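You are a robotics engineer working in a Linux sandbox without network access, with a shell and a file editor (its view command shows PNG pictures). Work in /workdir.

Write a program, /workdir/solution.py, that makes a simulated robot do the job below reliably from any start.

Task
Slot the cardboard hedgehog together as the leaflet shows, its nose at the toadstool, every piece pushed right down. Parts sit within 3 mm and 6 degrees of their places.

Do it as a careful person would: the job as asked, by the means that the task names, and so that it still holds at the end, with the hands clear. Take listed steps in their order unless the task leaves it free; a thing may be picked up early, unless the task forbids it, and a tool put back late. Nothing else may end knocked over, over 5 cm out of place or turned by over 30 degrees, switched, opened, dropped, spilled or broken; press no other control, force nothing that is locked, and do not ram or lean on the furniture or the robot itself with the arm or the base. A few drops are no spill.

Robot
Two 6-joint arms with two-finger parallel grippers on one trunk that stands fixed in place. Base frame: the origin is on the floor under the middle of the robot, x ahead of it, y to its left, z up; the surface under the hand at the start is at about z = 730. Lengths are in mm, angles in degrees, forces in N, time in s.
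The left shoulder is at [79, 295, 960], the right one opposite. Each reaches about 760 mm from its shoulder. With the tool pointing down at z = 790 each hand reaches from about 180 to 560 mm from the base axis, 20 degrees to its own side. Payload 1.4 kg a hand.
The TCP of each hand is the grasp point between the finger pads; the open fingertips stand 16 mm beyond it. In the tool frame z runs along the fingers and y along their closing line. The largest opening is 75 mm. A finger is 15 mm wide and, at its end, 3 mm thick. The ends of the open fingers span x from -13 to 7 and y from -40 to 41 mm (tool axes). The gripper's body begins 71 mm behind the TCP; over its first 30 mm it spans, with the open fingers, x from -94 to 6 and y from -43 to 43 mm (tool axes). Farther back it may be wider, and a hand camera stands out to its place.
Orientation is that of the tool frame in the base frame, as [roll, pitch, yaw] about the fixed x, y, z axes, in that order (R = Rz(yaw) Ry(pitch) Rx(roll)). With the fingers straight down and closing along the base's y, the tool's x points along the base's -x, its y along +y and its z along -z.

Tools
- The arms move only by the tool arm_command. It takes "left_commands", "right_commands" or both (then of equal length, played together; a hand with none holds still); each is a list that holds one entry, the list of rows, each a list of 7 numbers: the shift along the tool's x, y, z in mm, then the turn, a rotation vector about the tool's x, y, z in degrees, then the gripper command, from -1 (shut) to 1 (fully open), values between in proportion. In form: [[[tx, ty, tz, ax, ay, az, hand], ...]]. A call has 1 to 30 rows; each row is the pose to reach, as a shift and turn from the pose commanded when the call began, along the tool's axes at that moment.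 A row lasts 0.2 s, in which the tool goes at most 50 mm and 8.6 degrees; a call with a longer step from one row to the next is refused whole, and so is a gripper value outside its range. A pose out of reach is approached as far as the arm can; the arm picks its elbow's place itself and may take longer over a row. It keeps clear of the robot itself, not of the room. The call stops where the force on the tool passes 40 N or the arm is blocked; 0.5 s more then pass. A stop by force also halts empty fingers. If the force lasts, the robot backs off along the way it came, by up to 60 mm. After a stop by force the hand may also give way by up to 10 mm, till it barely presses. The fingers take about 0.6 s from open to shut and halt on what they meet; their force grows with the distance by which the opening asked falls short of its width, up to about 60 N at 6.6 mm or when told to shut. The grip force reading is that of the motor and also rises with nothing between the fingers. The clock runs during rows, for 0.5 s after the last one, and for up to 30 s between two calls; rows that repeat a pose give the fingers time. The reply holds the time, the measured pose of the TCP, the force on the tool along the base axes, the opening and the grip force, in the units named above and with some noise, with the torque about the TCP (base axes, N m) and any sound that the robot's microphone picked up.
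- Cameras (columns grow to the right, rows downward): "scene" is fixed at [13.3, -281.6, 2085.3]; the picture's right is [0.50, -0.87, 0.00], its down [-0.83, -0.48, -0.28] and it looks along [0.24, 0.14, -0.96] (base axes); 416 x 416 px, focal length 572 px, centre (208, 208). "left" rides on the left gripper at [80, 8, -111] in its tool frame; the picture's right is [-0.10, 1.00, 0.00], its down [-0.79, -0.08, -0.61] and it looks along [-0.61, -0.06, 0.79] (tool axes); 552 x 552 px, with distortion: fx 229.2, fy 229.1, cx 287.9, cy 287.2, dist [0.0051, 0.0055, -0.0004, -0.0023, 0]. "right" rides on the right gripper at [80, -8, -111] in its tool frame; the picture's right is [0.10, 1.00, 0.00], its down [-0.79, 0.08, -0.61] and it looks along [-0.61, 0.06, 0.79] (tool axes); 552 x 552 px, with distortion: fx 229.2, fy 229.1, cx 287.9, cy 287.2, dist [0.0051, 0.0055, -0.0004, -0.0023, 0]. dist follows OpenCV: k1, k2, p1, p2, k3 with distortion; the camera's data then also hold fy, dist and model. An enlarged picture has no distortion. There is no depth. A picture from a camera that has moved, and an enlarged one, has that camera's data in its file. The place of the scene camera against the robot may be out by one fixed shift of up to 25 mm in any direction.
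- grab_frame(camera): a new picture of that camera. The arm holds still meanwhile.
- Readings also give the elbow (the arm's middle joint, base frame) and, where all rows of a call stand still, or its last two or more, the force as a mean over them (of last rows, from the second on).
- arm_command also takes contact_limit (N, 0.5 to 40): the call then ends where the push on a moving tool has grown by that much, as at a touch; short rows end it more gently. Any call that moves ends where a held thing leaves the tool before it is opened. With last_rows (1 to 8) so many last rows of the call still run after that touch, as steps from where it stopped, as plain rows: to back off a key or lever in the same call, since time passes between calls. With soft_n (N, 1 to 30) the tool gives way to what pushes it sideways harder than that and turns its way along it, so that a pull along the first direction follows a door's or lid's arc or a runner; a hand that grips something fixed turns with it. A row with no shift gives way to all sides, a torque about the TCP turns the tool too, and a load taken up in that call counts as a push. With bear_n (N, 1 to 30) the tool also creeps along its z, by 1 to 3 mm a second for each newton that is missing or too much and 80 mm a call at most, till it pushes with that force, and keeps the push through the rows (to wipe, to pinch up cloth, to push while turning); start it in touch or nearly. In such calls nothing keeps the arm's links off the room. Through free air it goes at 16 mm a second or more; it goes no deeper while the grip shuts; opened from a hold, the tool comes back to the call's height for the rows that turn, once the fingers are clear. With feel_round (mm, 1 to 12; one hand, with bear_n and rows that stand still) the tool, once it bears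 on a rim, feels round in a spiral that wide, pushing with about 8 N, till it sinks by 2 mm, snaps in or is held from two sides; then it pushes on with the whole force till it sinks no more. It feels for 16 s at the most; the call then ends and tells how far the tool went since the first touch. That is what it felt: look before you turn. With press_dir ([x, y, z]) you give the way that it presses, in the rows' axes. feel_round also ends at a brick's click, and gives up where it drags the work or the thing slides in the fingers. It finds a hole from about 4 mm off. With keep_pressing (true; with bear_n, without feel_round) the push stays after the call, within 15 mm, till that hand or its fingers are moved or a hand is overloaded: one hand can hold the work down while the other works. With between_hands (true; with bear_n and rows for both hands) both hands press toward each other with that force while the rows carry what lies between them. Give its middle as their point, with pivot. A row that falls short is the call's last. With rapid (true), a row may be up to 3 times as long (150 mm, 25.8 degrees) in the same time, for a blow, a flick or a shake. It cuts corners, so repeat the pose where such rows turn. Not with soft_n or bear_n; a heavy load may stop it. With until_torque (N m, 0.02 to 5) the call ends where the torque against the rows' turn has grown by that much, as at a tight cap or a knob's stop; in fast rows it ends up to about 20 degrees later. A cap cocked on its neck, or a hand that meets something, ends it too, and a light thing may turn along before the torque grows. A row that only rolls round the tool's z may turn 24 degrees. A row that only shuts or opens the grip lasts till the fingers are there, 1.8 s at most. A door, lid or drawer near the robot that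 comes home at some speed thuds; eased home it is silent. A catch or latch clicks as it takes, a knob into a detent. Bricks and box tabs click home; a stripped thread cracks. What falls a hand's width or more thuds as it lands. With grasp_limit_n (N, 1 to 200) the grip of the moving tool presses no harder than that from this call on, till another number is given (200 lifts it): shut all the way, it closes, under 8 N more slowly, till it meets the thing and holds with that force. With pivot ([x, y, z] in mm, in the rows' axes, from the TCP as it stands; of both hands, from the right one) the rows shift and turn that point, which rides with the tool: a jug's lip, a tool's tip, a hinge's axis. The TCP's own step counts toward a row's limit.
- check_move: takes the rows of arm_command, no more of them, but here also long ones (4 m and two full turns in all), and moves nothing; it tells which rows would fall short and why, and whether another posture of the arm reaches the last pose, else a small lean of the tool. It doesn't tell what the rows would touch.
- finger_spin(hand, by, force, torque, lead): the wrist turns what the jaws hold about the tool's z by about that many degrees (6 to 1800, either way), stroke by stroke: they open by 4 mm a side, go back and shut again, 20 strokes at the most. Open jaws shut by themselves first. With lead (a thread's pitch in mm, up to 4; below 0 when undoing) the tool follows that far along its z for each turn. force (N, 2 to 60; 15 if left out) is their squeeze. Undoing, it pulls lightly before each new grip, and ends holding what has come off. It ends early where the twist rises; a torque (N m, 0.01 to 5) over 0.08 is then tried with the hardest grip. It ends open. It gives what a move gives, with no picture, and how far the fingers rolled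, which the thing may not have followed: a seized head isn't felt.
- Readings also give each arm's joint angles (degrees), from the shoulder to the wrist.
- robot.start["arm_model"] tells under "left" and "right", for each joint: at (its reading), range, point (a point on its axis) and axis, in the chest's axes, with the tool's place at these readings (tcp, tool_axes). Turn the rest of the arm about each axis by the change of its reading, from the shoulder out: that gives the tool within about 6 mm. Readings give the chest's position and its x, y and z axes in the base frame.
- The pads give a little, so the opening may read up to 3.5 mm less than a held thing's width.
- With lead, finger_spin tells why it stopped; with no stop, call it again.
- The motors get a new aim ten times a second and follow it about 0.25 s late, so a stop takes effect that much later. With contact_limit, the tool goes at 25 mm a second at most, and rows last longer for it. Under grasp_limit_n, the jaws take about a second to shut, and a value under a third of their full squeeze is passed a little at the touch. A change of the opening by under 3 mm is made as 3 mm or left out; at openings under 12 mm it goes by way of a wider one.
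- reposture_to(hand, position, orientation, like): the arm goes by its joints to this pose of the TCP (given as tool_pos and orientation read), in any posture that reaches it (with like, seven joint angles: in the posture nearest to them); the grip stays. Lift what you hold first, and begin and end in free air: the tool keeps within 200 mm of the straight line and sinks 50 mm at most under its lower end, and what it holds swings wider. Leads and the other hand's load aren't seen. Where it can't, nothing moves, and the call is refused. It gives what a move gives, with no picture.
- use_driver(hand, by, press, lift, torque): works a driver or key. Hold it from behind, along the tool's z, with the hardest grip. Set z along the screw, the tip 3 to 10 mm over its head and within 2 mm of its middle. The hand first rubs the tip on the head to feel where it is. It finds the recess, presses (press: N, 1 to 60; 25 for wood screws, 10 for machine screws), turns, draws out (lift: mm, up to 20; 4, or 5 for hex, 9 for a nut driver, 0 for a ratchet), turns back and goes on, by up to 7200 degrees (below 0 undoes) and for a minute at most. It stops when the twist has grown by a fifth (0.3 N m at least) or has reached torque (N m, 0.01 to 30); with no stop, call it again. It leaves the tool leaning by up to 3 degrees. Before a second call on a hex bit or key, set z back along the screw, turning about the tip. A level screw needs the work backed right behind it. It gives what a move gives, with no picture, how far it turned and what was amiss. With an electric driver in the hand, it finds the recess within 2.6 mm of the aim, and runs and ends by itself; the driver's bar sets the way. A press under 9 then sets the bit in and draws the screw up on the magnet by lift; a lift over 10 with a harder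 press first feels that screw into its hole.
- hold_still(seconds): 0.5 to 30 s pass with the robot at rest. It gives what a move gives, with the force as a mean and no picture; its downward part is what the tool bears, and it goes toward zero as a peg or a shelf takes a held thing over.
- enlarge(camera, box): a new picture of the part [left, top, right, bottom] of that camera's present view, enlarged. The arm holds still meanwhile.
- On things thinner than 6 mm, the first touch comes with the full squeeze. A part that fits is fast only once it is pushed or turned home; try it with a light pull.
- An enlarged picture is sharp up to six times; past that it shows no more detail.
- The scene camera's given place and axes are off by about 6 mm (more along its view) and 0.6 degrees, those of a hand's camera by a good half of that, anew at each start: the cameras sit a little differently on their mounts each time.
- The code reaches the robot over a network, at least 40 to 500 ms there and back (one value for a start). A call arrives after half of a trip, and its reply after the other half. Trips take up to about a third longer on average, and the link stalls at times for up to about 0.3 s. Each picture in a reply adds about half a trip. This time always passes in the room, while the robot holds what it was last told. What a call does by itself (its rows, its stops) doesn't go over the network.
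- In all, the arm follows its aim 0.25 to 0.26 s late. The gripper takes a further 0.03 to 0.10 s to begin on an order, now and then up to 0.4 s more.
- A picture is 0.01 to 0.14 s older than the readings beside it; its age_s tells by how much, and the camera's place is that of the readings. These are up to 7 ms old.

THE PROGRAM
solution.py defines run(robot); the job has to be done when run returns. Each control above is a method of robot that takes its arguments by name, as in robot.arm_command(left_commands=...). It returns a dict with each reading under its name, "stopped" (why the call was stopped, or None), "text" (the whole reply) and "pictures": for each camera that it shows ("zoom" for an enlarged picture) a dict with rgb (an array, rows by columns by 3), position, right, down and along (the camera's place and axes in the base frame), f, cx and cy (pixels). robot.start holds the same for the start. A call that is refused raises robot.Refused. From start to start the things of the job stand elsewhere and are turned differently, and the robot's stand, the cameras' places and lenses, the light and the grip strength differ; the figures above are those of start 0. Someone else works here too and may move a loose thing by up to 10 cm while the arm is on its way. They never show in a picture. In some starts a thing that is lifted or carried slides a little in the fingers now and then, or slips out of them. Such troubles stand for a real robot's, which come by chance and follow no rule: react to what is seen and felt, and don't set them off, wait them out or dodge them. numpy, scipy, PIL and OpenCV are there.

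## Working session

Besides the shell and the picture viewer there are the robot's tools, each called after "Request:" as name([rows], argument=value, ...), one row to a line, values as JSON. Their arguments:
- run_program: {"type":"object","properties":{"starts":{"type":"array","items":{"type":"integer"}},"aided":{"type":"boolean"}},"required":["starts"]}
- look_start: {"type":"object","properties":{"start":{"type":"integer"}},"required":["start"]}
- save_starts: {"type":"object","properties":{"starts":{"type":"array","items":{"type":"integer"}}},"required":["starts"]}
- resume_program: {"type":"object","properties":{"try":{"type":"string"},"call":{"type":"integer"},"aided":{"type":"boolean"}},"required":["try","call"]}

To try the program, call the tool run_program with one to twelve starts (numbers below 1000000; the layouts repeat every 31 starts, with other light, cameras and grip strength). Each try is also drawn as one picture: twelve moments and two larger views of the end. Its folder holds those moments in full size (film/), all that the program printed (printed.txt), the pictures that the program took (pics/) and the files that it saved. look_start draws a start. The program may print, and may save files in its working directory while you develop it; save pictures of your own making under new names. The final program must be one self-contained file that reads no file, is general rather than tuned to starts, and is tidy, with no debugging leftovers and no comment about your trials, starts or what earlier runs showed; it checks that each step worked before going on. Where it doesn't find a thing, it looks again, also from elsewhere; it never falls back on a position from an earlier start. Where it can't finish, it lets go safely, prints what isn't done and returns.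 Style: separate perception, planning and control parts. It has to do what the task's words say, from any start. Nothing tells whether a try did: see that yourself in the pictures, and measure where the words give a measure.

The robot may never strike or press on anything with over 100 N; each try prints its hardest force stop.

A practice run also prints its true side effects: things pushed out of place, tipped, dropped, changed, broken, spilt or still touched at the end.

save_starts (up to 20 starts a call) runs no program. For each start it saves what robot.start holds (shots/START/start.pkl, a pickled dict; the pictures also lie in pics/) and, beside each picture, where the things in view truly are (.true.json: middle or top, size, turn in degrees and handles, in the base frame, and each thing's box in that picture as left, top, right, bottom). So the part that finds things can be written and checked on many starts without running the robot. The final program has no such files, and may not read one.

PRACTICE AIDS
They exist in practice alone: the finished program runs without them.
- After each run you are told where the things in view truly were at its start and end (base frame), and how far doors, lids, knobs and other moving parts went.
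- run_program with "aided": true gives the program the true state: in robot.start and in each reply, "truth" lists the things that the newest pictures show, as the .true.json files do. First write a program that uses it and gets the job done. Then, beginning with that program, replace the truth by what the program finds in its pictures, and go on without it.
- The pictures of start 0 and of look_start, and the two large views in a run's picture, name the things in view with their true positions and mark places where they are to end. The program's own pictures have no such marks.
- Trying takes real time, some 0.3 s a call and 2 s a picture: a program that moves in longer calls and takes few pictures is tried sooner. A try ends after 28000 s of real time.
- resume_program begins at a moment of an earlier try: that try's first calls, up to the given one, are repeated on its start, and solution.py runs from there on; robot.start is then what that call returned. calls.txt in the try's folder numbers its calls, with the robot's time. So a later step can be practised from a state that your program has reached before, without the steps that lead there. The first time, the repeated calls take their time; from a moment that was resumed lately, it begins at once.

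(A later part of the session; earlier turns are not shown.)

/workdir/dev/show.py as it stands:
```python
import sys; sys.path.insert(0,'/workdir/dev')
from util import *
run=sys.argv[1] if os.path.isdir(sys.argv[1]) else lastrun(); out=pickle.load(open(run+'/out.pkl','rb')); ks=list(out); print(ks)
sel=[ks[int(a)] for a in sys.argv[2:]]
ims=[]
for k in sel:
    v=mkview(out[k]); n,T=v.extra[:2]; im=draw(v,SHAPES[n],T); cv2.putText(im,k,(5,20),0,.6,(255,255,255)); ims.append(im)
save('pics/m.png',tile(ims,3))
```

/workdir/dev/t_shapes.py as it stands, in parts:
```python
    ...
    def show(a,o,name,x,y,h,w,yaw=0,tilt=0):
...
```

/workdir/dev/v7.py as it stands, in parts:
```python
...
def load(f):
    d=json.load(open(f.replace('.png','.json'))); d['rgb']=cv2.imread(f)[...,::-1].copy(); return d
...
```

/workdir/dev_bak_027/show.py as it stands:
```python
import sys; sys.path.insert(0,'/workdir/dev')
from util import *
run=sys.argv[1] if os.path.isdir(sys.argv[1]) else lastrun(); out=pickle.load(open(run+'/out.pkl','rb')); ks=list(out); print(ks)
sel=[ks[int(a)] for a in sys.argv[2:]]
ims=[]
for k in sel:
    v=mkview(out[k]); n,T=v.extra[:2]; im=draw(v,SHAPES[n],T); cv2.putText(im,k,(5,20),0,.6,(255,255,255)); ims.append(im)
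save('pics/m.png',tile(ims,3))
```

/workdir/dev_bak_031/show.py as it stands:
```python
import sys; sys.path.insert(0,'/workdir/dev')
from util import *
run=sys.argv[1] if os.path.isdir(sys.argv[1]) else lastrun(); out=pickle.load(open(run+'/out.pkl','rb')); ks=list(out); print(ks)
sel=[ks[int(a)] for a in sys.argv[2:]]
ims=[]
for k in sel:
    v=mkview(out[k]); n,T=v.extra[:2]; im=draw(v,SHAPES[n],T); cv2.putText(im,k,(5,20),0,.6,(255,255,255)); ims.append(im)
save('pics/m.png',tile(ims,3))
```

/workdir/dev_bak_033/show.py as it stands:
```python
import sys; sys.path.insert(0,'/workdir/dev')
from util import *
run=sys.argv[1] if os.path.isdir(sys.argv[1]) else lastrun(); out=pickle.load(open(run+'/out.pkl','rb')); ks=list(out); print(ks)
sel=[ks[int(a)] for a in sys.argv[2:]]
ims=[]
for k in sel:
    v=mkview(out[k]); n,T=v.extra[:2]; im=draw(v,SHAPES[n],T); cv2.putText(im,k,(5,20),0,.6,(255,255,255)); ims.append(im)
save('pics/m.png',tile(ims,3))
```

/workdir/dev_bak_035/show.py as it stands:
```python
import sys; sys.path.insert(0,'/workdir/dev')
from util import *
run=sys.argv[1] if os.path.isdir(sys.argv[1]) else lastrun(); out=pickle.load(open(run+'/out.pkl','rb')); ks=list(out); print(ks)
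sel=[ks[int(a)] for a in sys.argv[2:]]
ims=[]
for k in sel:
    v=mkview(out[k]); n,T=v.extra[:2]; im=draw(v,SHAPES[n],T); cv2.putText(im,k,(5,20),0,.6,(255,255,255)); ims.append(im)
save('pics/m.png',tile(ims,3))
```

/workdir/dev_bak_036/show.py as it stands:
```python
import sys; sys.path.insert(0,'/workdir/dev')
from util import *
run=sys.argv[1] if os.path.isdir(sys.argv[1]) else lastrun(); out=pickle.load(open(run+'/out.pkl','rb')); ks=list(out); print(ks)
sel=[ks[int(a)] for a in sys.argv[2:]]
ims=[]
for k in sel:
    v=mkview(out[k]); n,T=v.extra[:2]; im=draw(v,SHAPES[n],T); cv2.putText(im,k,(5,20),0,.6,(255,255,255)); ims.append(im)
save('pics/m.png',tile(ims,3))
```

Request:
run_program(starts=[639127,954397,410905,724671,230892,237978,945840,647074,568405,61702,856626,485028])

```text
start 639127: the program ran to its end; ended at 907 s after 595 calls; force stops 0; side effects: none; picture: runs/039_start639127/film.png
truly, at the start (base frame, mm): leg arch middle [450.0, 210.0, 778.0], turned -90.0 degrees; leg arch middle [450.0, -410.0, 778.0], turned -90.0 degrees; hedgehog flank middle [300.0, -93.0, 773.0], turned -90.0 degrees; hedgehog flank middle [245.0, -93.0, 773.0], turned -90.0 degrees; yellow spiny rib middle [450.0, 120.0, 777.0], turned -90.0 degrees; orange spiny rib middle [450.0, 75.0, 781.0], turned -90.0 degrees; red spiny rib middle [285.0, 165.0, 785.0], turned -90.0 degrees; brown spiny rib middle [285.0, 75.0, 788.0], turned -90.0 degrees; brown spiny rib middle [285.0, -365.0, 788.0], turned -90.0 degrees; red spiny rib middle [285.0, -275.0, 785.0], turned -90.0 degrees; orange spiny rib middle [450.0, -320.0, 781.0], turned -90.0 degrees; yellow spiny rib middle [285.0, -320.0, 777.0], turned -90.0 degrees; ear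 piece middle [450.0, 165.0, 775.0], turned -90.0 degrees; nose piece middle [450.0, -275.0, 767.0], turned -90.0 degrees; card apple middle [285.0, -410.0, 783.0], turned 0.0 degrees; card toadstool middle [285.0, 210.0, 776.0], turned 0.0 degrees
truly, at the end (base frame, mm): leg arch middle [425.0, -53.0, 785.0], turned -90.0 degrees; leg arch middle [424.0, -168.0, 785.0], turned -90.0 degrees; hedgehog flank middle [436.0, -92.0, 813.0], turned -90.0 degrees; hedgehog flank middle [414.0, -92.0, 813.0], turned -90.0 degrees; yellow spiny rib middle [425.0, -42.0, 832.0], turned -90.0 degrees; orange spiny rib middle [425.0, -65.0, 836.0], turned -90.0 degrees; red spiny rib middle [424.0, -157.0, 840.0], turned -90.0 degrees; brown spiny rib middle [424.0, -111.0, 844.0], turned -90.0 degrees; brown spiny rib middle [424.0, -134.0, 844.0], turned -90.0 degrees; red spiny rib middle [425.0, -88.0, 840.0], turned -90.0 degrees; orange spiny rib middle [424.0, -180.0, 836.0], turned -90.0 degrees; yellow spiny rib middle [424.0, -203.0, 832.0], turned -90.0 degrees; ear piece middle [426.0, -19.0, 833.0], turned -90.0 degrees; nose piece middle [426.0, 24.0, 814.0], turned -90.0 degrees; card apple middle [424.0, -123.0, 885.0], turned -89.0 degrees; card toadstool middle [379.0, 13.0, 783.0], turned -90.0 degrees
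The hedgehog is complete.

start 954397: the program ran to its end; ended at 921 s after 613 calls; force stops 0; side effects: none; picture: runs/039_start954397/film.png
truly, at the start (base frame, mm): leg arch middle [450.0, 210.0, 778.0], turned -90.0 degrees; leg arch middle [450.0, -410.0, 778.0], turned -90.0 degrees; hedgehog flank middle [300.0, -93.0, 773.0], turned -90.0 degrees; hedgehog flank middle [245.0, -93.0, 773.0], turned -90.0 degrees; yellow spiny rib middle [450.0, 120.0, 777.0], turned -90.0 degrees; orange spiny rib middle [450.0, 75.0, 781.0], turned -90.0 degrees; red spiny rib middle [285.0, 165.0, 785.0], turned -90.0 degrees; brown spiny rib middle [285.0, 75.0, 788.0], turned -90.0 degrees; brown spiny rib middle [285.0, -365.0, 788.0], turned -90.0 degrees; red spiny rib middle [285.0, -275.0, 785.0], turned -90.0 degrees; orange spiny rib middle [450.0, -320.0, 781.0], turned -90.0 degrees; yellow spiny rib middle [285.0, -320.0, 777.0], turned -90.0 degrees; ear piece middle [450.0, 165.0, 775.0], turned -90.0 degrees; nose piece middle [450.0, -275.0, 767.0], turned -90.0 degrees; card apple middle [285.0, -410.0, 783.0], turned 0.0 degrees; card toadstool middle [285.0, 210.0, 776.0], turned 0.0 degrees
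truly, at the end (base frame, mm): leg arch middle [424.0, -53.0, 785.0], turned -90.0 degrees; leg arch middle [424.0, -168.0, 785.0], turned -90.0 degrees; hedgehog flank middle [413.0, -92.0, 813.0], turned -90.0 degrees; hedgehog flank middle [435.0, -92.0, 813.0], turned -90.0 degrees; yellow spiny rib middle [424.0, -42.0, 832.0], turned -90.0 degrees; orange spiny rib middle [424.0, -65.0, 836.0], turned -90.0 degrees; red spiny rib middle [424.0, -157.0, 840.0], turned -90.0 degrees; brown spiny rib middle [424.0, -111.0, 844.0], turned -90.0 degrees; brown spiny rib middle [424.0, -134.0, 844.0], turned -90.0 degrees; red spiny rib middle [424.0, -88.0, 840.0], turned -90.0 degrees; orange spiny rib middle [424.0, -180.0, 836.0], turned -90.0 degrees; yellow spiny rib middle [424.0, -203.0, 832.0], turned -90.0 degrees; ear piece middle [424.0, -19.0, 833.0], turned -90.0 degrees; nose piece middle [425.0, 25.0, 814.0], turned -90.0 degrees; card apple middle [424.0, -122.0, 885.0], turned -89.0 degrees; card toadstool middle [377.0, 12.0, 783.0], turned -90.0 degrees
The hedgehog is complete.

start 410905: the program ran to its end; ended at 877 s after 608 calls; force stops 0; side effects: none; picture: runs/039_start410905/film.png
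truly, at the start (base frame, mm): leg arch middle [450.0, 210.0, 778.0], turned -90.0 degrees; leg arch middle [450.0, -410.0, 778.0], turned -90.0 degrees; hedgehog flank middle [300.0, -93.0, 773.0], turned -90.0 degrees; hedgehog flank middle [245.0, -93.0, 773.0], turned -90.0 degrees; yellow spiny rib middle [450.0, 120.0, 777.0], turned -90.0 degrees; orange spiny rib middle [450.0, 75.0, 781.0], turned -90.0 degrees; red spiny rib middle [285.0, 165.0, 785.0], turned -90.0 degrees; brown spiny rib middle [285.0, 75.0, 788.0], turned -90.0 degrees; brown spiny rib middle [285.0, -365.0, 788.0], turned -90.0 degrees; red spiny rib middle [285.0, -275.0, 785.0], turned -90.0 degrees; orange spiny rib middle [450.0, -320.0, 781.0], turned -90.0 degrees; yellow spiny rib middle [285.0, -320.0, 777.0], turned -90.0 degrees; ear piece middle [450.0, 165.0, 775.0], turned -90.0 degrees; nose piece middle [450.0, -275.0, 767.0], turned -90.0 degrees; card apple middle [285.0, -410.0, 783.0], turned 0.0 degrees; card toadstool middle [285.0, 210.0, 776.0], turned 0.0 degrees
truly, at the end (base frame, mm): leg arch middle [424.0, -53.0, 785.0], turned -90.0 degrees; leg arch middle [425.0, -168.0, 785.0], turned -90.0 degrees; hedgehog flank middle [414.0, -92.0, 813.0], turned -90.0 degrees; hedgehog flank middle [436.0, -92.0, 813.0], turned -90.0 degrees; yellow spiny rib middle [425.0, -42.0, 832.0], turned -90.0 degrees; orange spiny rib middle [424.0, -65.0, 836.0], turned -90.0 degrees; red spiny rib middle [424.0, -157.0, 840.0], turned -90.0 degrees; brown spiny rib middle [425.0, -111.0, 844.0], turned -90.0 degrees; brown spiny rib middle [425.0, -134.0, 844.0], turned -90.0 degrees; red spiny rib middle [424.0, -88.0, 840.0], turned -90.0 degrees; orange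 spiny rib middle [424.0, -180.0, 836.0], turned -90.0 degrees; yellow spiny rib middle [424.0, -203.0, 832.0], turned -90.0 degrees; ear piece middle [425.0, -19.0, 833.0], turned -90.0 degrees; nose piece middle [425.0, 25.0, 814.0], turned -90.0 degrees; card apple middle [425.0, -122.0, 885.0], turned -89.0 degrees; card toadstool middle [378.0, 12.0, 783.0], turned -90.0 degrees
The hedgehog is complete.

start 724671: the program ran to its end; ended at 830 s after 607 calls; force stops 0; side effects: none; picture: runs/039_start724671/film.png
truly, at the start (base frame, mm): leg arch middle [450.0, 210.0, 778.0], turned -90.0 degrees; leg arch middle [450.0, -410.0, 778.0], turned -90.0 degrees; hedgehog flank middle [300.0, -93.0, 773.0], turned -90.0 degrees; hedgehog flank middle [245.0, -93.0, 773.0], turned -90.0 degrees; yellow spiny rib middle [450.0, 120.0, 777.0], turned -90.0 degrees; orange spiny rib middle [450.0, 75.0, 781.0], turned -90.0 degrees; red spiny rib middle [285.0, 165.0, 785.0], turned -90.0 degrees; brown spiny rib middle [285.0, 75.0, 788.0], turned -90.0 degrees; brown spiny rib middle [285.0, -365.0, 788.0], turned -90.0 degrees; red spiny rib middle [285.0, -275.0, 785.0], turned -90.0 degrees; orange spiny rib middle [450.0, -320.0, 781.0], turned -90.0 degrees; yellow spiny rib middle [285.0, -320.0, 777.0], turned -90.0 degrees; ear piece middle [450.0, 165.0, 775.0], turned -90.0 degrees; nose piece middle [450.0, -275.0, 767.0], turned -90.0 degrees; card apple middle [285.0, -410.0, 783.0], turned 0.0 degrees; card toadstool middle [285.0, 210.0, 776.0], turned 0.0 degrees
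truly, at the end (base frame, mm): leg arch middle [424.0, -53.0, 785.0], turned -90.0 degrees; leg arch middle [425.0, -168.0, 785.0], turned -90.0 degrees; hedgehog flank middle [413.0, -92.0, 813.0], turned -90.0 degrees; hedgehog flank middle [435.0, -92.0, 813.0], turned -90.0 degrees; yellow spiny rib middle [424.0, -42.0, 832.0], turned -90.0 degrees; orange spiny rib middle [424.0, -65.0, 836.0], turned -90.0 degrees; red spiny rib middle [424.0, -157.0, 840.0], turned -90.0 degrees; brown spiny rib middle [424.0, -111.0, 844.0], turned -90.0 degrees; brown spiny rib middle [425.0, -134.0, 844.0], turned -90.0 degrees; red spiny rib middle [424.0, -88.0, 840.0], turned -90.0 degrees; orange spiny rib middle [424.0, -180.0, 836.0], turned -90.0 degrees; yellow spiny rib middle [424.0, -203.0, 832.0], turned -90.0 degrees; ear piece middle [425.0, -19.0, 833.0], turned -90.0 degrees; nose piece middle [424.0, 24.0, 814.0], turned -90.0 degrees; card apple middle [425.0, -122.0, 885.0], turned -89.0 degrees; card toadstool middle [378.0, 13.0, 783.0], turned -90.0 degrees
The hedgehog is complete.

start 230892: the program ran to its end; ended at 803 s after 575 calls; force stops 0; side effects: none; picture: runs/039_start230892/film.png
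truly, at the start (base frame, mm): leg arch middle [450.0, 260.0, 778.0], turned -90.0 degrees; leg arch middle [450.0, -360.0, 778.0], turned -90.0 degrees; hedgehog flank middle [300.0, -43.0, 773.0], turned -90.0 degrees; hedgehog flank middle [245.0, -43.0, 773.0], turned -90.0 degrees; yellow spiny rib middle [450.0, 170.0, 777.0], turned -90.0 degrees; orange spiny rib middle [450.0, 125.0, 781.0], turned -90.0 degrees; red spiny rib middle [285.0, 215.0, 785.0], turned -90.0 degrees; brown spiny rib middle [285.0, 125.0, 788.0], turned -90.0 degrees; brown spiny rib middle [285.0, -315.0, 788.0], turned -90.0 degrees; red spiny rib middle [285.0, -225.0, 785.0], turned -90.0 degrees; orange spiny rib middle [450.0, -270.0, 781.0], turned -90.0 degrees; yellow spiny rib middle [285.0, -270.0, 777.0], turned -90.0 degrees; ear piece middle [450.0, 215.0, 775.0], turned -90.0 degrees; nose piece middle [450.0, -225.0, 767.0], turned -90.0 degrees; card apple middle [285.0, -360.0, 783.0], turned 0.0 degrees; card toadstool middle [285.0, 260.0, 776.0], turned 0.0 degrees
truly, at the end (base frame, mm): leg arch middle [425.0, -4.0, 785.0], turned -90.0 degrees; leg arch middle [425.0, -119.0, 785.0], turned -90.0 degrees; hedgehog flank middle [414.0, -43.0, 813.0], turned -90.0 degrees; hedgehog flank middle [436.0, -43.0, 813.0], turned -90.0 degrees; yellow spiny rib middle [425.0, 7.0, 832.0], turned -90.0 degrees; orange spiny rib middle [425.0, -15.0, 836.0], turned -90.0 degrees; red spiny rib middle [425.0, -38.0, 840.0], turned -90.0 degrees; brown spiny rib middle [424.0, -61.0, 844.0], turned -90.0 degrees; brown spiny rib middle [425.0, -84.0, 844.0], turned -90.0 degrees; red spiny rib middle [425.0, -107.0, 840.0], turned -90.0 degrees; orange spiny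 rib middle [425.0, -130.0, 836.0], turned -90.0 degrees; yellow spiny rib middle [425.0, -154.0, 832.0], turned -90.0 degrees; ear piece middle [450.0, 215.0, 775.0], turned -90.0 degrees; nose piece middle [425.0, 76.0, 818.0], turned -90.0 degrees; card apple middle [285.0, -360.0, 783.0], turned 0.0 degrees; card toadstool middle [285.0, 260.0, 776.0], turned 0.0 degrees
Trying again, because the nose isn't seen where it stood.
Trying again, because the nose isn't seen where it stood.
Trying again, because the nose isn't seen where it stood.
Stopped, because the nose isn't seen where it stood.
Not fitted: nose, ears, toadstool, apple

start 237978: the program ran to its end; ended at 1121 s after 596 calls; force stops 0; side effects: none; picture: runs/039_start237978/film.png
truly, at the start (base frame, mm): leg arch middle [450.0, 260.0, 778.0], turned -90.0 degrees; leg arch middle [450.0, -360.0, 778.0], turned -90.0 degrees; hedgehog flank middle [300.0, -43.0, 773.0], turned -90.0 degrees; hedgehog flank middle [245.0, -43.0, 773.0], turned -90.0 degrees; yellow spiny rib middle [450.0, 170.0, 777.0], turned -90.0 degrees; orange spiny rib middle [450.0, 125.0, 781.0], turned -90.0 degrees; red spiny rib middle [285.0, 215.0, 785.0], turned -90.0 degrees; brown spiny rib middle [285.0, 125.0, 788.0], turned -90.0 degrees; brown spiny rib middle [285.0, -315.0, 788.0], turned -90.0 degrees; red spiny rib middle [285.0, -225.0, 785.0], turned -90.0 degrees; orange spiny rib middle [450.0, -270.0, 781.0], turned -90.0 degrees; yellow spiny rib middle [285.0, -270.0, 777.0], turned -90.0 degrees; ear piece middle [450.0, 215.0, 775.0], turned -90.0 degrees; nose piece middle [450.0, -225.0, 767.0], turned -90.0 degrees; card apple middle [285.0, -360.0, 783.0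], turned 0.0 degrees; card toadstool middle [285.0, 260.0, 776.0], turned 0.0 degrees
truly, at the end (base frame, mm): leg arch middle [424.0, -4.0, 785.0], turned -90.0 degrees; leg arch middle [424.0, -119.0, 785.0], turned -90.0 degrees; hedgehog flank middle [413.0, -43.0, 813.0], turned -90.0 degrees; hedgehog flank middle [435.0, -43.0, 813.0], turned -90.0 degrees; yellow spiny rib middle [424.0, 8.0, 832.0], turned -90.0 degrees; orange spiny rib middle [424.0, -15.0, 836.0], turned -90.0 degrees; red spiny rib middle [424.0, -38.0, 840.0], turned -90.0 degrees; brown spiny rib middle [424.0, -61.0, 844.0], turned -90.0 degrees; brown spiny rib middle [424.0, -84.0, 844.0], turned -90.0 degrees; red spiny rib middle [424.0, -107.0, 840.0], turned -90.0 degrees; orange spiny rib middle [424.0, -130.0, 836.0], turned -90.0 degrees; yellow spiny rib middle [424.0, -153.0, 832.0], turned -90.0 degrees; ear piece middle [425.0, 31.0, 833.0], turned -90.0 degrees; nose piece middle [425.0, 74.0, 814.0], turned -90.0 degrees; card apple middle [424.0, -73.0, 885.0], turned 90.0 degrees; card toadstool middle [378.0, 62.0, 783.0], turned -90.0 degrees
The hedgehog is complete.

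start 945840: the program ran to its end; ended at 929 s after 593 calls; force stops 0; side effects: none; picture: runs/039_start945840/film.png
truly, at the start (base frame, mm): leg arch middle [450.0, 360.0, 778.0], turned -90.0 degrees; leg arch middle [450.0, -260.0, 778.0], turned -90.0 degrees; hedgehog flank middle [300.0, 57.0, 773.0], turned -90.0 degrees; hedgehog flank middle [245.0, 57.0, 773.0], turned -90.0 degrees; yellow spiny rib middle [450.0, 270.0, 777.0], turned -90.0 degrees; orange spiny rib middle [450.0, 225.0, 781.0], turned -90.0 degrees; red spiny rib middle [285.0, 315.0, 785.0], turned -90.0 degrees; brown spiny rib middle [285.0, 225.0, 788.0], turned -90.0 degrees; brown spiny rib middle [285.0, -215.0, 788.0], turned -90.0 degrees; red spiny rib middle [285.0, -125.0, 785.0], turned -90.0 degrees; orange spiny rib middle [450.0, -170.0, 781.0], turned -90.0 degrees; yellow spiny rib middle [285.0, -170.0, 777.0], turned -90.0 degrees; ear piece middle [450.0, 315.0, 775.0], turned -90.0 degrees; nose piece middle [450.0, -125.0, 767.0], turned -90.0 degrees; card apple middle [285.0, -260.0, 783.0], turned 0.0 degrees; card toadstool middle [285.0, 360.0, 776.0], turned 0.0 degrees
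truly, at the end (base frame, mm): leg arch middle [425.0, 96.0, 785.0], turned -90.0 degrees; leg arch middle [425.0, -19.0, 785.0], turned -90.0 degrees; hedgehog flank middle [414.0, 57.0, 813.0], turned -90.0 degrees; hedgehog flank middle [436.0, 57.0, 813.0], turned -90.0 degrees; yellow spiny rib middle [425.0, 107.0, 832.0], turned -89.0 degrees; orange spiny rib middle [425.0, 85.0, 836.0], turned -90.0 degrees; red spiny rib middle [425.0, 61.0, 840.0], turned -90.0 degrees; brown spiny rib middle [425.0, 39.0, 844.0], turned -90.0 degrees; brown spiny rib middle [425.0, 16.0, 844.0], turned -90.0 degrees; red spiny rib middle [425.0, -8.0, 840.0], turned -90.0 degrees; orange spiny rib middle [425.0, -30.0, 836.0], turned -90.0 degrees; yellow spiny rib middle [425.0, -54.0, 832.0], turned -90.0 degrees; ear piece middle [425.0, 131.0, 833.0], turned -90.0 degrees; nose piece middle [425.0, 174.0, 814.0], turned -90.0 degrees; card apple middle [425.0, 27.0, 885.0], turned 90.0 degrees; card toadstool middle [378.0, 162.0, 783.0], turned 90.0 degrees
The hedgehog is complete.

start 647074: the program ran to its end; ended at 781 s after 573 calls; force stops 0; side effects: none; picture: runs/039_start647074/film.png
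truly, at the start (base frame, mm): leg arch middle [500.0, 160.0, 778.0], turned -90.0 degrees; leg arch middle [500.0, -460.0, 778.0], turned -90.0 degrees; hedgehog flank middle [350.0, -143.0, 773.0], turned -90.0 degrees; hedgehog flank middle [295.0, -143.0, 773.0], turned -90.0 degrees; yellow spiny rib middle [500.0, 70.0, 777.0], turned -90.0 degrees; orange spiny rib middle [500.0, 25.0, 781.0], turned -90.0 degrees; red spiny rib middle [335.0, 115.0, 785.0], turned -90.0 degrees; brown spiny rib middle [335.0, 25.0, 788.0], turned -90.0 degrees; brown spiny rib middle [335.0, -415.0, 788.0], turned -90.0 degrees; red spiny rib middle [335.0, -325.0, 785.0], turned -90.0 degrees; orange spiny rib middle [500.0, -370.0, 781.0], turned -90.0 degrees; yellow spiny rib middle [335.0, -370.0, 777.0], turned -90.0 degrees; ear piece middle [500.0, 115.0, 775.0], turned -90.0 degrees; nose piece middle [500.0, -325.0, 767.0], turned -90.0 degrees; card apple middle [335.0, -460.0, 783.0], turned 0.0 degrees; card toadstool middle [335.0, 160.0, 776.0], turned 0.0 degrees
truly, at the end (base frame, mm): leg arch middle [474.0, -103.0, 785.0], turned -90.0 degrees; leg arch middle [474.0, -218.0, 785.0], turned -90.0 degrees; hedgehog flank middle [485.0, -142.0, 813.0], turned -90.0 degrees; hedgehog flank middle [463.0, -143.0, 813.0], turned -90.0 degrees; yellow spiny rib middle [474.0, -92.0, 832.0], turned -90.0 degrees; orange spiny rib middle [474.0, -115.0, 836.0], turned -90.0 degrees; red spiny rib middle [474.0, -138.0, 840.0], turned -90.0 degrees; brown spiny rib middle [474.0, -161.0, 844.0], turned -90.0 degrees; brown spiny rib middle [474.0, -184.0, 844.0], turned -90.0 degrees; red spiny rib middle [474.0, -207.0, 840.0], turned -90.0 degrees;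 orange spiny rib middle [474.0, -230.0, 836.0], turned -90.0 degrees; yellow spiny rib middle [474.0, -253.0, 832.0], turned -90.0 degrees; ear piece middle [474.0, -69.0, 833.0], turned -90.0 degrees; nose piece middle [473.0, -26.0, 814.0], turned -89.0 degrees; card apple middle [474.0, -172.0, 885.0], turned -89.0 degrees; card toadstool middle [427.0, -38.0, 783.0], turned -90.0 degrees
The hedgehog is complete.

start 568405: the program ran to its end; ended at 870 s after 577 calls; force stops 0; side effects: none; picture: runs/039_start568405/film.png
truly, at the start (base frame, mm): leg arch middle [500.0, 210.0, 778.0], turned -90.0 degrees; leg arch middle [500.0, -410.0, 778.0], turned -90.0 degrees; hedgehog flank middle [350.0, -93.0, 773.0], turned -90.0 degrees; hedgehog flank middle [295.0, -93.0, 773.0], turned -90.0 degrees; yellow spiny rib middle [500.0, 120.0, 777.0], turned -90.0 degrees; orange spiny rib middle [500.0, 75.0, 781.0], turned -90.0 degrees; red spiny rib middle [335.0, 165.0, 785.0], turned -90.0 degrees; brown spiny rib middle [335.0, 75.0, 788.0], turned -90.0 degrees; brown spiny rib middle [335.0, -365.0, 788.0], turned -90.0 degrees; red spiny rib middle [335.0, -275.0, 785.0], turned -90.0 degrees; orange spiny rib middle [500.0, -320.0, 781.0], turned -90.0 degrees; yellow spiny rib middle [335.0, -320.0, 777.0], turned -90.0 degrees; ear piece middle [500.0, 165.0, 775.0], turned -90.0 degrees; nose piece middle [500.0, -275.0, 767.0], turned -90.0 degrees; card apple middle [335.0, -410.0, 783.0], turned 0.0 degrees; card toadstool middle [335.0, 210.0, 776.0], turned 0.0 degrees
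truly, at the end (base frame, mm): leg arch middle [474.0, -53.0, 785.0], turned -90.0 degrees; leg arch middle [475.0, -168.0, 785.0], turned -90.0 degrees; hedgehog flank middle [463.0, -92.0, 813.0], turned -90.0 degrees; hedgehog flank middle [485.0, -92.0, 813.0], turned -90.0 degrees; yellow spiny rib middle [474.0, -42.0, 832.0], turned -90.0 degrees; orange spiny rib middle [474.0, -64.0, 836.0], turned -90.0 degrees; red spiny rib middle [475.0, -157.0, 840.0], turned -90.0 degrees; brown spiny rib middle [474.0, -111.0, 844.0], turned -89.0 degrees; brown spiny rib middle [474.0, -134.0, 844.0], turned -89.0 degrees; red spiny rib middle [474.0, -88.0, 840.0], turned -90.0 degrees; orange spiny rib middle [475.0, -180.0, 836.0], turned -89.0 degrees; yellow spiny rib middle [475.0, -203.0, 832.0], turned -89.0 degrees; ear piece middle [474.0, -18.0, 833.0], turned -89.0 degrees; nose piece middle [474.0, 25.0, 814.0], turned -89.0 degrees; card apple middle [474.0, -122.0, 885.0], turned -89.0 degrees; card toadstool middle [427.0, 13.0, 783.0], turned -90.0 degrees
The hedgehog is complete.

start 61702: the program ran to its end; ended at 788 s after 588 calls; force stops 0; side effects: none; picture: runs/039_start61702/film.png
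truly, at the start (base frame, mm): leg arch middle [500.0, 360.0, 778.0], turned -90.0 degrees; leg arch middle [500.0, -260.0, 778.0], turned -90.0 degrees; hedgehog flank middle [350.0, 57.0, 773.0], turned -90.0 degrees; hedgehog flank middle [295.0, 57.0, 773.0], turned -90.0 degrees; yellow spiny rib middle [500.0, 270.0, 777.0], turned -90.0 degrees; orange spiny rib middle [500.0, 225.0, 781.0], turned -90.0 degrees; red spiny rib middle [335.0, 315.0, 785.0], turned -90.0 degrees; brown spiny rib middle [335.0, 225.0, 788.0], turned -90.0 degrees; brown spiny rib middle [335.0, -215.0, 788.0], turned -90.0 degrees; red spiny rib middle [335.0, -125.0, 785.0], turned -90.0 degrees; orange spiny rib middle [500.0, -170.0, 781.0], turned -90.0 degrees; yellow spiny rib middle [335.0, -170.0, 777.0], turned -90.0 degrees; ear piece middle [500.0, 315.0, 775.0], turned -90.0 degrees; nose piece middle [500.0, -125.0, 767.0], turned -90.0 degrees; card apple middle [335.0, -260.0, 783.0], turned 0.0 degrees; card toadstool middle [335.0, 360.0, 776.0], turned 0.0 degrees
truly, at the end (base frame, mm): leg arch middle [475.0, 96.0, 785.0], turned -90.0 degrees; leg arch middle [475.0, -19.0, 785.0], turned -90.0 degrees; hedgehog flank middle [486.0, 57.0, 813.0], turned -90.0 degrees; hedgehog flank middle [464.0, 57.0, 813.0], turned -90.0 degrees; yellow spiny rib middle [475.0, 108.0, 832.0], turned -90.0 degrees; orange spiny rib middle [475.0, 85.0, 836.0], turned -90.0 degrees; red spiny rib middle [475.0, 62.0, 840.0], turned -90.0 degrees; brown spiny rib middle [475.0, 38.0, 844.0], turned -90.0 degrees; brown spiny rib middle [475.0, 15.0, 844.0], turned -90.0 degrees; red spiny rib middle [475.0, -8.0, 840.0], turned -90.0 degrees; orange spiny rib middle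 [475.0, -30.0, 836.0], turned -90.0 degrees; yellow spiny rib middle [475.0, -54.0, 832.0], turned -90.0 degrees; ear piece middle [475.0, 130.0, 833.0], turned -90.0 degrees; nose piece middle [474.0, 174.0, 814.0], turned -91.0 degrees; card apple middle [474.0, 27.0, 885.0], turned 90.0 degrees; card toadstool middle [428.0, 162.0, 783.0], turned 90.0 degrees
The hedgehog is complete.

start 856626: the program ran to its end; ended at 853 s after 580 calls; force stops 0; side effects: none; picture: runs/039_start856626/film.png
truly, at the start (base frame, mm): leg arch middle [550.0, 310.0, 778.0], turned -90.0 degrees; leg arch middle [550.0, -310.0, 778.0], turned -90.0 degrees; hedgehog flank middle [400.0, 7.0, 773.0], turned -90.0 degrees; hedgehog flank middle [345.0, 7.0, 773.0], turned -90.0 degrees; yellow spiny rib middle [550.0, 220.0, 777.0], turned -90.0 degrees; orange spiny rib middle [550.0, 175.0, 781.0], turned -90.0 degrees; red spiny rib middle [385.0, 265.0, 785.0], turned -90.0 degrees; brown spiny rib middle [385.0, 175.0, 788.0], turned -90.0 degrees; brown spiny rib middle [385.0, -265.0, 788.0], turned -90.0 degrees; red spiny rib middle [385.0, -175.0, 785.0], turned -90.0 degrees; orange spiny rib middle [550.0, -220.0, 781.0], turned -90.0 degrees; yellow spiny rib middle [385.0, -220.0, 777.0], turned -90.0 degrees; ear piece middle [550.0, 265.0, 775.0], turned -90.0 degrees; nose piece middle [550.0, -175.0, 767.0], turned -90.0 degrees; card apple middle [385.0, -310.0, 783.0], turned 0.0 degrees; card toadstool middle [385.0, 310.0, 776.0], turned 0.0 degrees
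truly, at the end (base frame, mm): leg arch middle [524.0, 47.0, 785.0], turned -90.0 degrees; leg arch middle [524.0, -68.0, 785.0], turned -89.0 degrees; hedgehog flank middle [513.0, 8.0, 813.0], turned -90.0 degrees; hedgehog flank middle [535.0, 8.0, 813.0], turned -90.0 degrees; yellow spiny rib middle [524.0, 59.0, 832.0], turned -90.0 degrees; orange spiny rib middle [524.0, 36.0, 836.0], turned -90.0 degrees; red spiny rib middle [524.0, 13.0, 840.0], turned -90.0 degrees; brown spiny rib middle [524.0, -10.0, 844.0], turned -90.0 degrees; brown spiny rib middle [524.0, -33.0, 844.0], turned -90.0 degrees; red spiny rib middle [524.0, -57.0, 840.0], turned -90.0 degrees; orange spiny rib middle [524.0, -79.0, 836.0], turned -89.0 degrees; yellow spiny rib middle [524.0, -103.0, 832.0], turned -90.0 degrees; ear piece middle [524.0, 82.0, 833.0], turned -90.0 degrees; nose piece middle [523.0, 125.0, 814.0], turned -90.0 degrees; card apple middle [524.0, -22.0, 885.0], turned 91.0 degrees; card toadstool middle [477.0, 113.0, 783.0], turned -90.0 degrees
The hedgehog is complete.

start 485028: the program ran to its end; ended at 930 s after 561 calls; force stops 0; side effects: none; picture: runs/039_start485028/film.png
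truly, at the start (base frame, mm): leg arch middle [550.0, 210.0, 778.0], turned -90.0 degrees; leg arch middle [550.0, -410.0, 778.0], turned -90.0 degrees; hedgehog flank middle [400.0, -93.0, 773.0], turned -90.0 degrees; hedgehog flank middle [345.0, -93.0, 773.0], turned -90.0 degrees; yellow spiny rib middle [550.0, 120.0, 777.0], turned -90.0 degrees; orange spiny rib middle [550.0, 75.0, 781.0], turned -90.0 degrees; red spiny rib middle [385.0, 165.0, 785.0], turned -90.0 degrees; brown spiny rib middle [385.0, 75.0, 788.0], turned -90.0 degrees; brown spiny rib middle [385.0, -365.0, 788.0], turned -90.0 degrees; red spiny rib middle [385.0, -275.0, 785.0], turned -90.0 degrees; orange spiny rib middle [550.0, -320.0, 781.0], turned -90.0 degrees; yellow spiny rib middle [385.0, -320.0, 777.0], turned -90.0 degrees; ear piece middle [550.0, 165.0, 775.0], turned -90.0 degrees; nose piece middle [550.0, -275.0, 767.0], turned -90.0 degrees; card apple middle [385.0, -410.0, 783.0], turned 0.0 degrees; card toadstool middle [385.0, 210.0, 776.0], turned 0.0 degrees
truly, at the end (base frame, mm): leg arch middle [524.0, -53.0, 785.0], turned -90.0 degrees; leg arch middle [524.0, -168.0, 785.0], turned -90.0 degrees; hedgehog flank middle [513.0, -92.0, 813.0], turned -90.0 degrees; hedgehog flank middle [535.0, -92.0, 813.0], turned -90.0 degrees; yellow spiny rib middle [524.0, -41.0, 832.0], turned -90.0 degrees; orange spiny rib middle [524.0, -64.0, 836.0], turned -89.0 degrees; red spiny rib middle [524.0, -87.0, 840.0], turned -90.0 degrees; brown spiny rib middle [524.0, -110.0, 844.0], turned -90.0 degrees; brown spiny rib middle [524.0, -133.0, 844.0], turned -90.0 degrees; red spiny rib middle [524.0, -156.0, 840.0], turned -90.0 degrees; orange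 spiny rib middle [524.0, -179.0, 836.0], turned -90.0 degrees; yellow spiny rib middle [524.0, -202.0, 832.0], turned -90.0 degrees; ear piece middle [524.0, -19.0, 833.0], turned -90.0 degrees; nose piece middle [524.0, 25.0, 814.0], turned -90.0 degrees; card apple middle [524.0, -122.0, 885.0], turned 90.0 degrees; card toadstool middle [477.0, 13.0, 783.0], turned -90.0 degrees
The hedgehog is complete.
```

```bash
cd /workdir; awk '/===== nose/{f=1} f' runs/039_start230892/log.txt | head -90 | cut -c1-200; python3 dev/an.py 039 | cut -c1-200 | head -70
```

```text
===== nose right 20.8 [-6.  0. 22.] [-0.71  0.   -0.71]
     J l 13 [  0.6   5.7  96.5  66.4  49.5 -71.2] [-0.4 -0.4  0.2  0.1 -0.3 -0. ] [ 1. -1.  0.]
post left [-29. 270. 256.] [ 0.18 -0.66 -0.73] [  1.   6.  96.  66.  49. -71.]
left look [ 1.9 -0.3 -0.2 -0.3  0.2 -0.1] doubt 5.9 1.5 126 219 0.97 0.59 [10.1  0.5 -0. ]
     J r 15 [ 14.9  12.5 137.7 -15.7 100.4   9.9] [-0.3  0.1  0.3 -0.2  0.  -0.1] [-0. -1.  0.]
right look [-0.3 -0.7  1.4  0.1  0.2 -0.1] doubt 6.8 1.2 42 257 1.0 0.9 [10.1  0.6 -0. ]
measure nose [ 0.5  0.2  0.3 -0.2  0.   0.3] [1.] [([-0.3, -3.9, 0.1], [0.37])]
     J r 5 [ 14.8  20.2 140.5 -26.5 100.1   9.5] [-0.4  0.1  0.2 -0.1 -0.3 -0.1] [-0.  0.  0.]
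right look [-0.1  0.2  0.1  0.1  0.1  0.2] doubt 3.6 1.2 37 242 1.0 0.84 [10.2  0.6 -0. ]
     J r 4 [ 14.6  21.8 140.9 -28.7 100.2   9.7] [-0.3  0.3  0.2 -0.2 -0.1  0.2] [-0.  0.  0.]
     J r 8 [ 14.6  22.  140.9 -29.1 100.1   9.9] [-0.2  0.1  0.2  0.2  0.  -0. ] [ 1. -1.  0.]
right look [ 0.2 -0.5  0.  -0.  -0.  -0.2] doubt 3.1 1.4 36 232 1.0 0.82 [10.2  0.6 -0. ]
took [-1.7  0.5  0.8 -0.3  0.3 -0.3] 4.2 [0.7, -0.7, 0.5]
     J r 9 [ 14.2  14.5 139.5 -20.2  99.8   9.9] [ 0.  -0.3 -0.4  0.6  0.1  0.1] [-3. -1.  0.]
     J r 25 [ 54.6  38.4  84.8  24.6 125.1  43.7] [ 0.2  0.4 -0.   0.1  0.2  0.2] [-0.  1.  2.]
left look [-0.7  0.3  0.4  0.1 -0.1  0. ] doubt 3.0 0.6 125 222 1.0 0.75 [10.   0.4 -0. ]
right look [-0.6 -0.2 -1.6 -0.5  0.   0.1] doubt 5.9 2.2 46 188 1.0 0.9 [10.   0.1 -0. ]
  at [ 0.7 -0.8 34.8  0.4  0.   0.3] [-0.4, 1.0, 1.8]
measure nose [-0.8 -0.  -0.1 -0.  -0.3  0.1] [0.82 0.61] []
     J r 5 [ 54.6  38.9  86.5  22.3 125.1  44.1] [ 0.2  0.2  0.4 -0.5  0.4  0.1] [ 0. -0.  0.]
  glided [ 0.  0. 23.] [ 0.4 -0.1 23.8  0.  -0.2  0. ] [0.0, -0.1, 0.0]
right look [-0.3 -0.1 -0.  -0.   0.   0.1] doubt 3.1 0.4 64 193 1.0 0.89 [10.  -0.1 -0. ]
  at [ 0.8 -0.4 23.8  0.  -0.3  0.1] [0.0, -0.1, 0.0]
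     J r 4 [ 54.7  39.4  87.5  20.6 125.5  44.1] [ 0.   0.3  0.2 -0.3  0.1 -0.1] [-0. -0.  1.]
  glided [ 0.  0. 16.] [ 0.4 -0.3 16.9  0.1  0.1 -0. ] [-0.3, -0.1, 0.7]
     J r 4 [ 54.6  40.1  88.1  19.4 125.2  43.9] [-0.2  0.3  0.2 -0.4 -0.1  0.1] [ 2.  3. -1.]
  glided [0. 0. 9.] [ 0.2  0.5  9.4  0.2 -0.1  0.2] [1.6, 2.6, -0.6]
     J r 4 [ 54.5  40.5  88.7  17.9 125.4  44.2] [-0.1  0.6  0.2 -0.2 -0.1  0.1] [-0.  0.  2.]
  glided [0. 0. 2.] [-1.5 -0.8  5.3 -0.4  0.4 -0.2] [-0.1, 0.2, 1.6]
     J r 15 [ 54.7  41.   89.1  17.8 125.   44. ] [-0.3  0.5 -0.3  0.8 -0.3 -0.1] [-0.  0.  0.]
  steered [ 2.6  0.1 -1.3  0.2 -0.4  0.3] [-0.2, 0.1, 0.4]
right look [ 1.3 -0.6  0.2  0.1  0.1 -0.2] doubt 3.3 1.6 60 199 0.69 0.87 [10.1 -0.1 -0. ]
  at [ 1.5  1.  -1.2  0.1 -0.4  0.1] [-0.2, 0.1, 0.4]
     J r 5 [ 54.7  41.   88.9  18.4 125.1  44.2] [-0.3  0.4 -0.1  0.1 -0.3 -0.2] [-1.  0.  1.]
     J r 8 [ 54.7  37.3  85.   26.3 124.9  43.9] [-0.2 -0.1 -0.5  0.4 -0.1  0.1] [ 1.  1. -1.]
left look [-0.2  0.2 -0.  -0.  -0.   0. ] doubt 3.0 0.2 125 220 1.0 0.76 [ 9.9  0.4 -0. ]
right look [-0.5  0.6 -0.5 -0.1 -0.  -0.1] doubt 3.4 0.5 44 190 0.85 0.88 [10.   0.1 -0. ]
measure nose [-0.1 -0.2  4.1 -0.4  0.3 -0. ] [0.07 0.01] [([-0.2, 1.0, 8.5], [0.07, 0.03])]
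SITS nose [ 0.1  0.2  4.1  0.4 -0.3 -0. ] [0.07 0.01]
     J r 3 [ 54.8  36.6  84.9  25.7 125.3  43.9] [-0.1 -0.2 -0.3 -0.1  0.1 -0. ] [ 0. -0. -1.]
right look [ 0.6 -0.8  0.1 -0.   0.1  0. ] doubt 3.1 0.9 36 190 1.0 0.88 [10.  -0.1 -0. ]
measure nose [0. 0. 0. 0. 0. 0.] [0.] [([0.0, 2.0, 0.0], [0.0]), ([0.0, -2.0, 0.0], [0.0])]
MISHAP the nose isn't seen where it stood
     J l 22 [ -5.   -0.1 104.9  60.   90.1   0.1] [-0.2 -0.2  0.3 -0.3 -0.   0.1] [-0.  0. -0.]
     J r 21 [  5.   -0.1 104.8  60.1  90.2   0.2] [-0.2 -0.1  0.2  0.  -0.3 -0.3] [ 1. -0.  0.]
     J l 18 [48.8 26.2 67.3 78.2 96.7 32.2] [ 0.4  0.6 -0.7  0.4  0.3  0. ] [-1.  1. -1.]
left look [-1.8 -1.7 -2.5  0.4 -0.1 -0. ] doubt 7.9 2.6 109 398 0.97 0.67 [ 9.7  0.2 -0.1]
     J l 8 [ 66.5  10.8  94.9  62.8 117.2  61.7] [ 0.3 -0.4  0.3 -0.2  0.3  0.2] [ 1. -2.  1.]
left look [-0.6  1.2 -0.8 -0.  -0.2 -0.2] doubt 5.1 0.4 114 508 0.85 0.64 [ 9.5  0.2 -0.1]
     J l 8 [41.8 10.3 88.1 72.9 99.3 39.6] [-0.3 -0.  -0.2  0.1 -0.1 -0.2] [-1.  0. -0.]
left look [ 0.3 -1.   1.3 -0.2  0.   0.1] doubt 4.9 2.0 109 498 0.94 0.7 [ 9.5  0.2 -0.1]
     J l 7 [ 27.6  -1.3 101.2  69.8  96.6  25.5] [-0.1 -0.1  0.1 -0.2 -0.  -0. ] [ 1. -1.  0.]
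left look [ 0.3 -0.1  0.8 -0.1  0.   0.1] doubt 4.1 0.8 122 483 1.0 0.63 [ 9.6  0.3 -0.1]
     J l 7 [  9.5  -7.6 107.2  68.9  92.9   7.9] [-0.3 -0.4  0.6 -0.3 -0.3 -0.4] [-0. -0.  1.]
left look [ 0.6  0.7  0.2 -0.2 -0.  -0. ] doubt 4.2 0.7 121 375 1.0 0.73 [ 9.6  0.4 -0.1]
     J l 6 [ -5.2  -0.3 105.3  60.2  89.8  -0.5] [ 0.   0.5 -0.2 -0.5  0.   0.3] [-0. -1. -1.]
     J r 11 [29.8 27.7 72.8 77.4 89.4 44. ] [ 0.2  0.3  0.  -0.1 -0.   0.1] [-1. -1.  0.]
right look [-0.6  1.8  0.4  0.1 -0.7 -0.1] doubt 6.1 3.9 124 679 0.98 0.93 [10.   0.3 -0. ]
     J r 10 [ 59.7 -11.  116.8  56.2 114.8  55.1] [ 0.1 -0.3  0.3 -0.   0.2  0.2] [ 0.  1. -0.]
right look [-0.1 -1.  -0.1 -0.   0.2  0. ] doubt 5.4 1.4 123 539 0.87 0.84 [10.   0.4 -0. ]
     J r 8 [ 27.2  -5.4 104.9  66.5  96.1  25.7] [-0.4  0.5 -0.5  0.2 -0.4 -0.4] [-2.  0. -1.]
right look [ 0.4  0.2  0.7  0.1 -0.1 -0. ] doubt 4.9 1.5 131 500 0.98 0.86 [10.   0.4 -0. ]
     J r 7 [  7.  -11.3 110.1  65.9  91.4   5.5] [-0.1 -0.  -0.1 -0.1 -0.2  0.3] [1. 0. 2.]
right look [ 1.  -0.2  0.3 -0.   0.1 -0.1] doubt 4.3 0.8 131 504 1.0 0.85 [10.   0.4 -0. ]
     J r 7 [-14.3 -10.1 109.4  65.6  86.5 -15. ] [-0.2  0.2 -0.4  0.2 -0.2  0. ] [-1.  1. -1.]
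right look [-0.1  0.  -0.6  0.1 -0.1  0. ] doubt 4.3 0.9 112 357 1.0 0.9 [10.   0.3 -0. ]
     J r 7 [  4.7  -0.  105.3  59.9  89.9   0. ] [ 0.4  0.3 -0.6  0.2  0.2  0.3] [-0. -0. -1.]
survey 10 4 [('apple', [-140, -310, -180]), ('nose', [26, -175, -180]), ('ears', [25, 265, 179]), ('toadstool', [-140, 310, -180])]
===== nose right 20.8 [-6.  0. 22.] [-0.71  0.   -0.71]
     J l 22 [  0.6   5.5  97.   65.7  50.  -70.5] [ 0.3  0.  -0.1  0.1 -0.2 -0.2] [ 1. -0. -1.]
post left [-29. 271. 254.] [ 0.18 -0.66 -0.73] [  1.   6.  97.  66.  50. -70.]
left look [ 1.6  0.1  0.2  0.2 -0.1  0. ] doubt 7.1 2.4 126 227 0.97 0.56 [10.   0.4 -0. ]
     J r 11 [ 14.5  12.4 137.9 -15.7  99.8   9.7] [ 0.3  0.5  0.  -0.2  0.3  0.1] [0. 0. 1.]
right look [-0.6  0.4  0.5 -0.   0.4  0. ] doubt 6.0 2.2 43 259 1.0 0.91 [10.1  0.5 -0. ]
measure nose [-0.5  0.2 -0.  -1.   0.  -0.4] [0.2] [([0.0, 2.0, 0.0], [0.0]), ([0.0, -2.0, -0.0], [0.0])]
MISHAP the nose isn't seen where it stood
     J l 22 [ -4.9  -0.3 105.1  60.   90.2   0.2] [-0.2  0.   0.1 -0.2 -0.1  0. ] [1. 0. 0.]
     J r 11 [  5.   -0.3 105.3  59.8  90.   -0.1] [-0.1  0.3 -0.5  0.4 -0.1 -0. ] [-1. -0. -0.]
     J l 18 [49.1 27.2 65.8 79.1 96.9 32.3] [ 0.2 -0.1  0.4 -0.3  0.  -0.1] [-0.  0.  0.]
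left look [-1.5 -2.1 -1.4  0.2 -0.1  0.2] doubt 7.5 1.8 109 414 0.97 0.67 [ 9.7  0.2 -0.1]
     J l 8 [ 66.6  11.   95.1  62.6 117.2  61.8] [ 0.2 -0.8  0.4 -0.2  0.1  0.1] [ 1. -1.  1.]
left look [-0.7  1.6 -0.9 -0.1 -0.  -0.2] doubt 5.0 1.1 115 514 0.87 0.64 [ 9.5  0.2 -0. ]
     J l 8 [41.8 10.2 88.3 72.7 99.6 39.4] [-0.3 -0.1 -0.3  0.1 -0.4 -0.1] [-2.  1. -2.]
left look [ 0.9 -1.2  1.5 -0.1  0.1  0.1] doubt 4.7 2.1 109 496 0.94 0.69 [ 9.6  0.2 -0.1]
     J l 7 [ 28.   -1.6 101.3  69.8  96.7  25.7] [-0.4 -0.2  0.3 -0.4 -0.3 -0.2] [ 0. -0.  1.]
left look [ 0.5  0.6  0.5 -0.  -0.1 -0. ] doubt 4.0 1.2 122 465 1.0 0.6 [ 9.6  0.3 -0.1]
     J l 7 [  9.6  -8.1 107.8  68.6  92.8   7.9] [-0.4 -0.2  0.2 -0.2 -0.3 -0.3] [ 2. -0.  1.]
left look [ 0.5  0.2  0.3 -0.1 -0.  -0. ] doubt 4.2 0.9 124 366 1.0 0.7 [ 9.6  0.5 -0.1]
     J l 6 [ -5.   -0.3 105.6  59.9  90.2   0. ] [-0.3  0.5 -0.6 -0.1 -0.5 -0.3] [-0.  1.  1.]
     J r 11 [28.4 25.5 76.5 76.6 89.6 57.5] [ 0.4 -0.1  0.5 -0.3  0.1  0.2] [-2. -2.  0.]
230892 unsound 0 detours 1: grip flank right [ 0.5  0.4 -5.4  0.5  0.1  0. ] [0.56 0.37]; sits nose right [-0.1 -0.2  4.1 -0.4  0.3 -0. ] [0.07 0.01]; take nose right [0. 0. 0. 0. 0. 0.] [0.]; MISHAP 
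237978 unsound 0 detours 2: 
410905 unsound 0 detours 2: 
485028 unsound 1 detours 0: 
568405 unsound 0 detours 1: grip apple right [-0.3  0.2  0.3  0.2  0.2 -0.5] [0.36 0.75]
61702 unsound 0 detours 2: take nose left [ 3.2  0.2 -0.3  0.  -0.   0.1] [0.98]; take toadstool left [ 0.5  2.  -0.   1.9  0.  -0.1] [0.92]
639127 unsound 0 detours 2: 
647074 unsound 0 detours 0: take leg arch left [ 3.8 -0.2  0.7 -0.1  0.2 -0. ] [0.65]
724671 unsound 0 detours 2: 
856626 unsound 0 detours 1: 
945840 unsound 0 detours 1: grip apple right [ 0.1 -0.1  0.1  0.  -0.6 -0. ] [0.37 0.8 ]
954397 unsound 0 detours 2: 
sits 189 [1.  1.6 4.1 0.8 0.5 1.2 1.  0.9] [0.07 0.01]
took [[0.5, 0.3, 0.7, 0.1, 0.1, 0.1], [1.7, 0.8, 2.3, 0.3, 0.4, 0.4], [1.9, 1.1, 2.7, 0.4, 0.5, 0.5]]
```

```bash
cd /workdir; python3 - <<'E'
import pickle,subprocess
o=pickle.load(open('runs/039_start230892/out.pkl','rb')); ks=list(o); idx=[i for i,k in enumerate(ks) if 'nose' in k]; print(idx)
subprocess.run(['python3','dev/show.py','runs/039_start230892']+[str(i) for i in idx[1:7]],stdout=subprocess.DEVNULL)
E
```

```text
[71, 72, 73, 74, 75, 76, 87, 98, 109]
```

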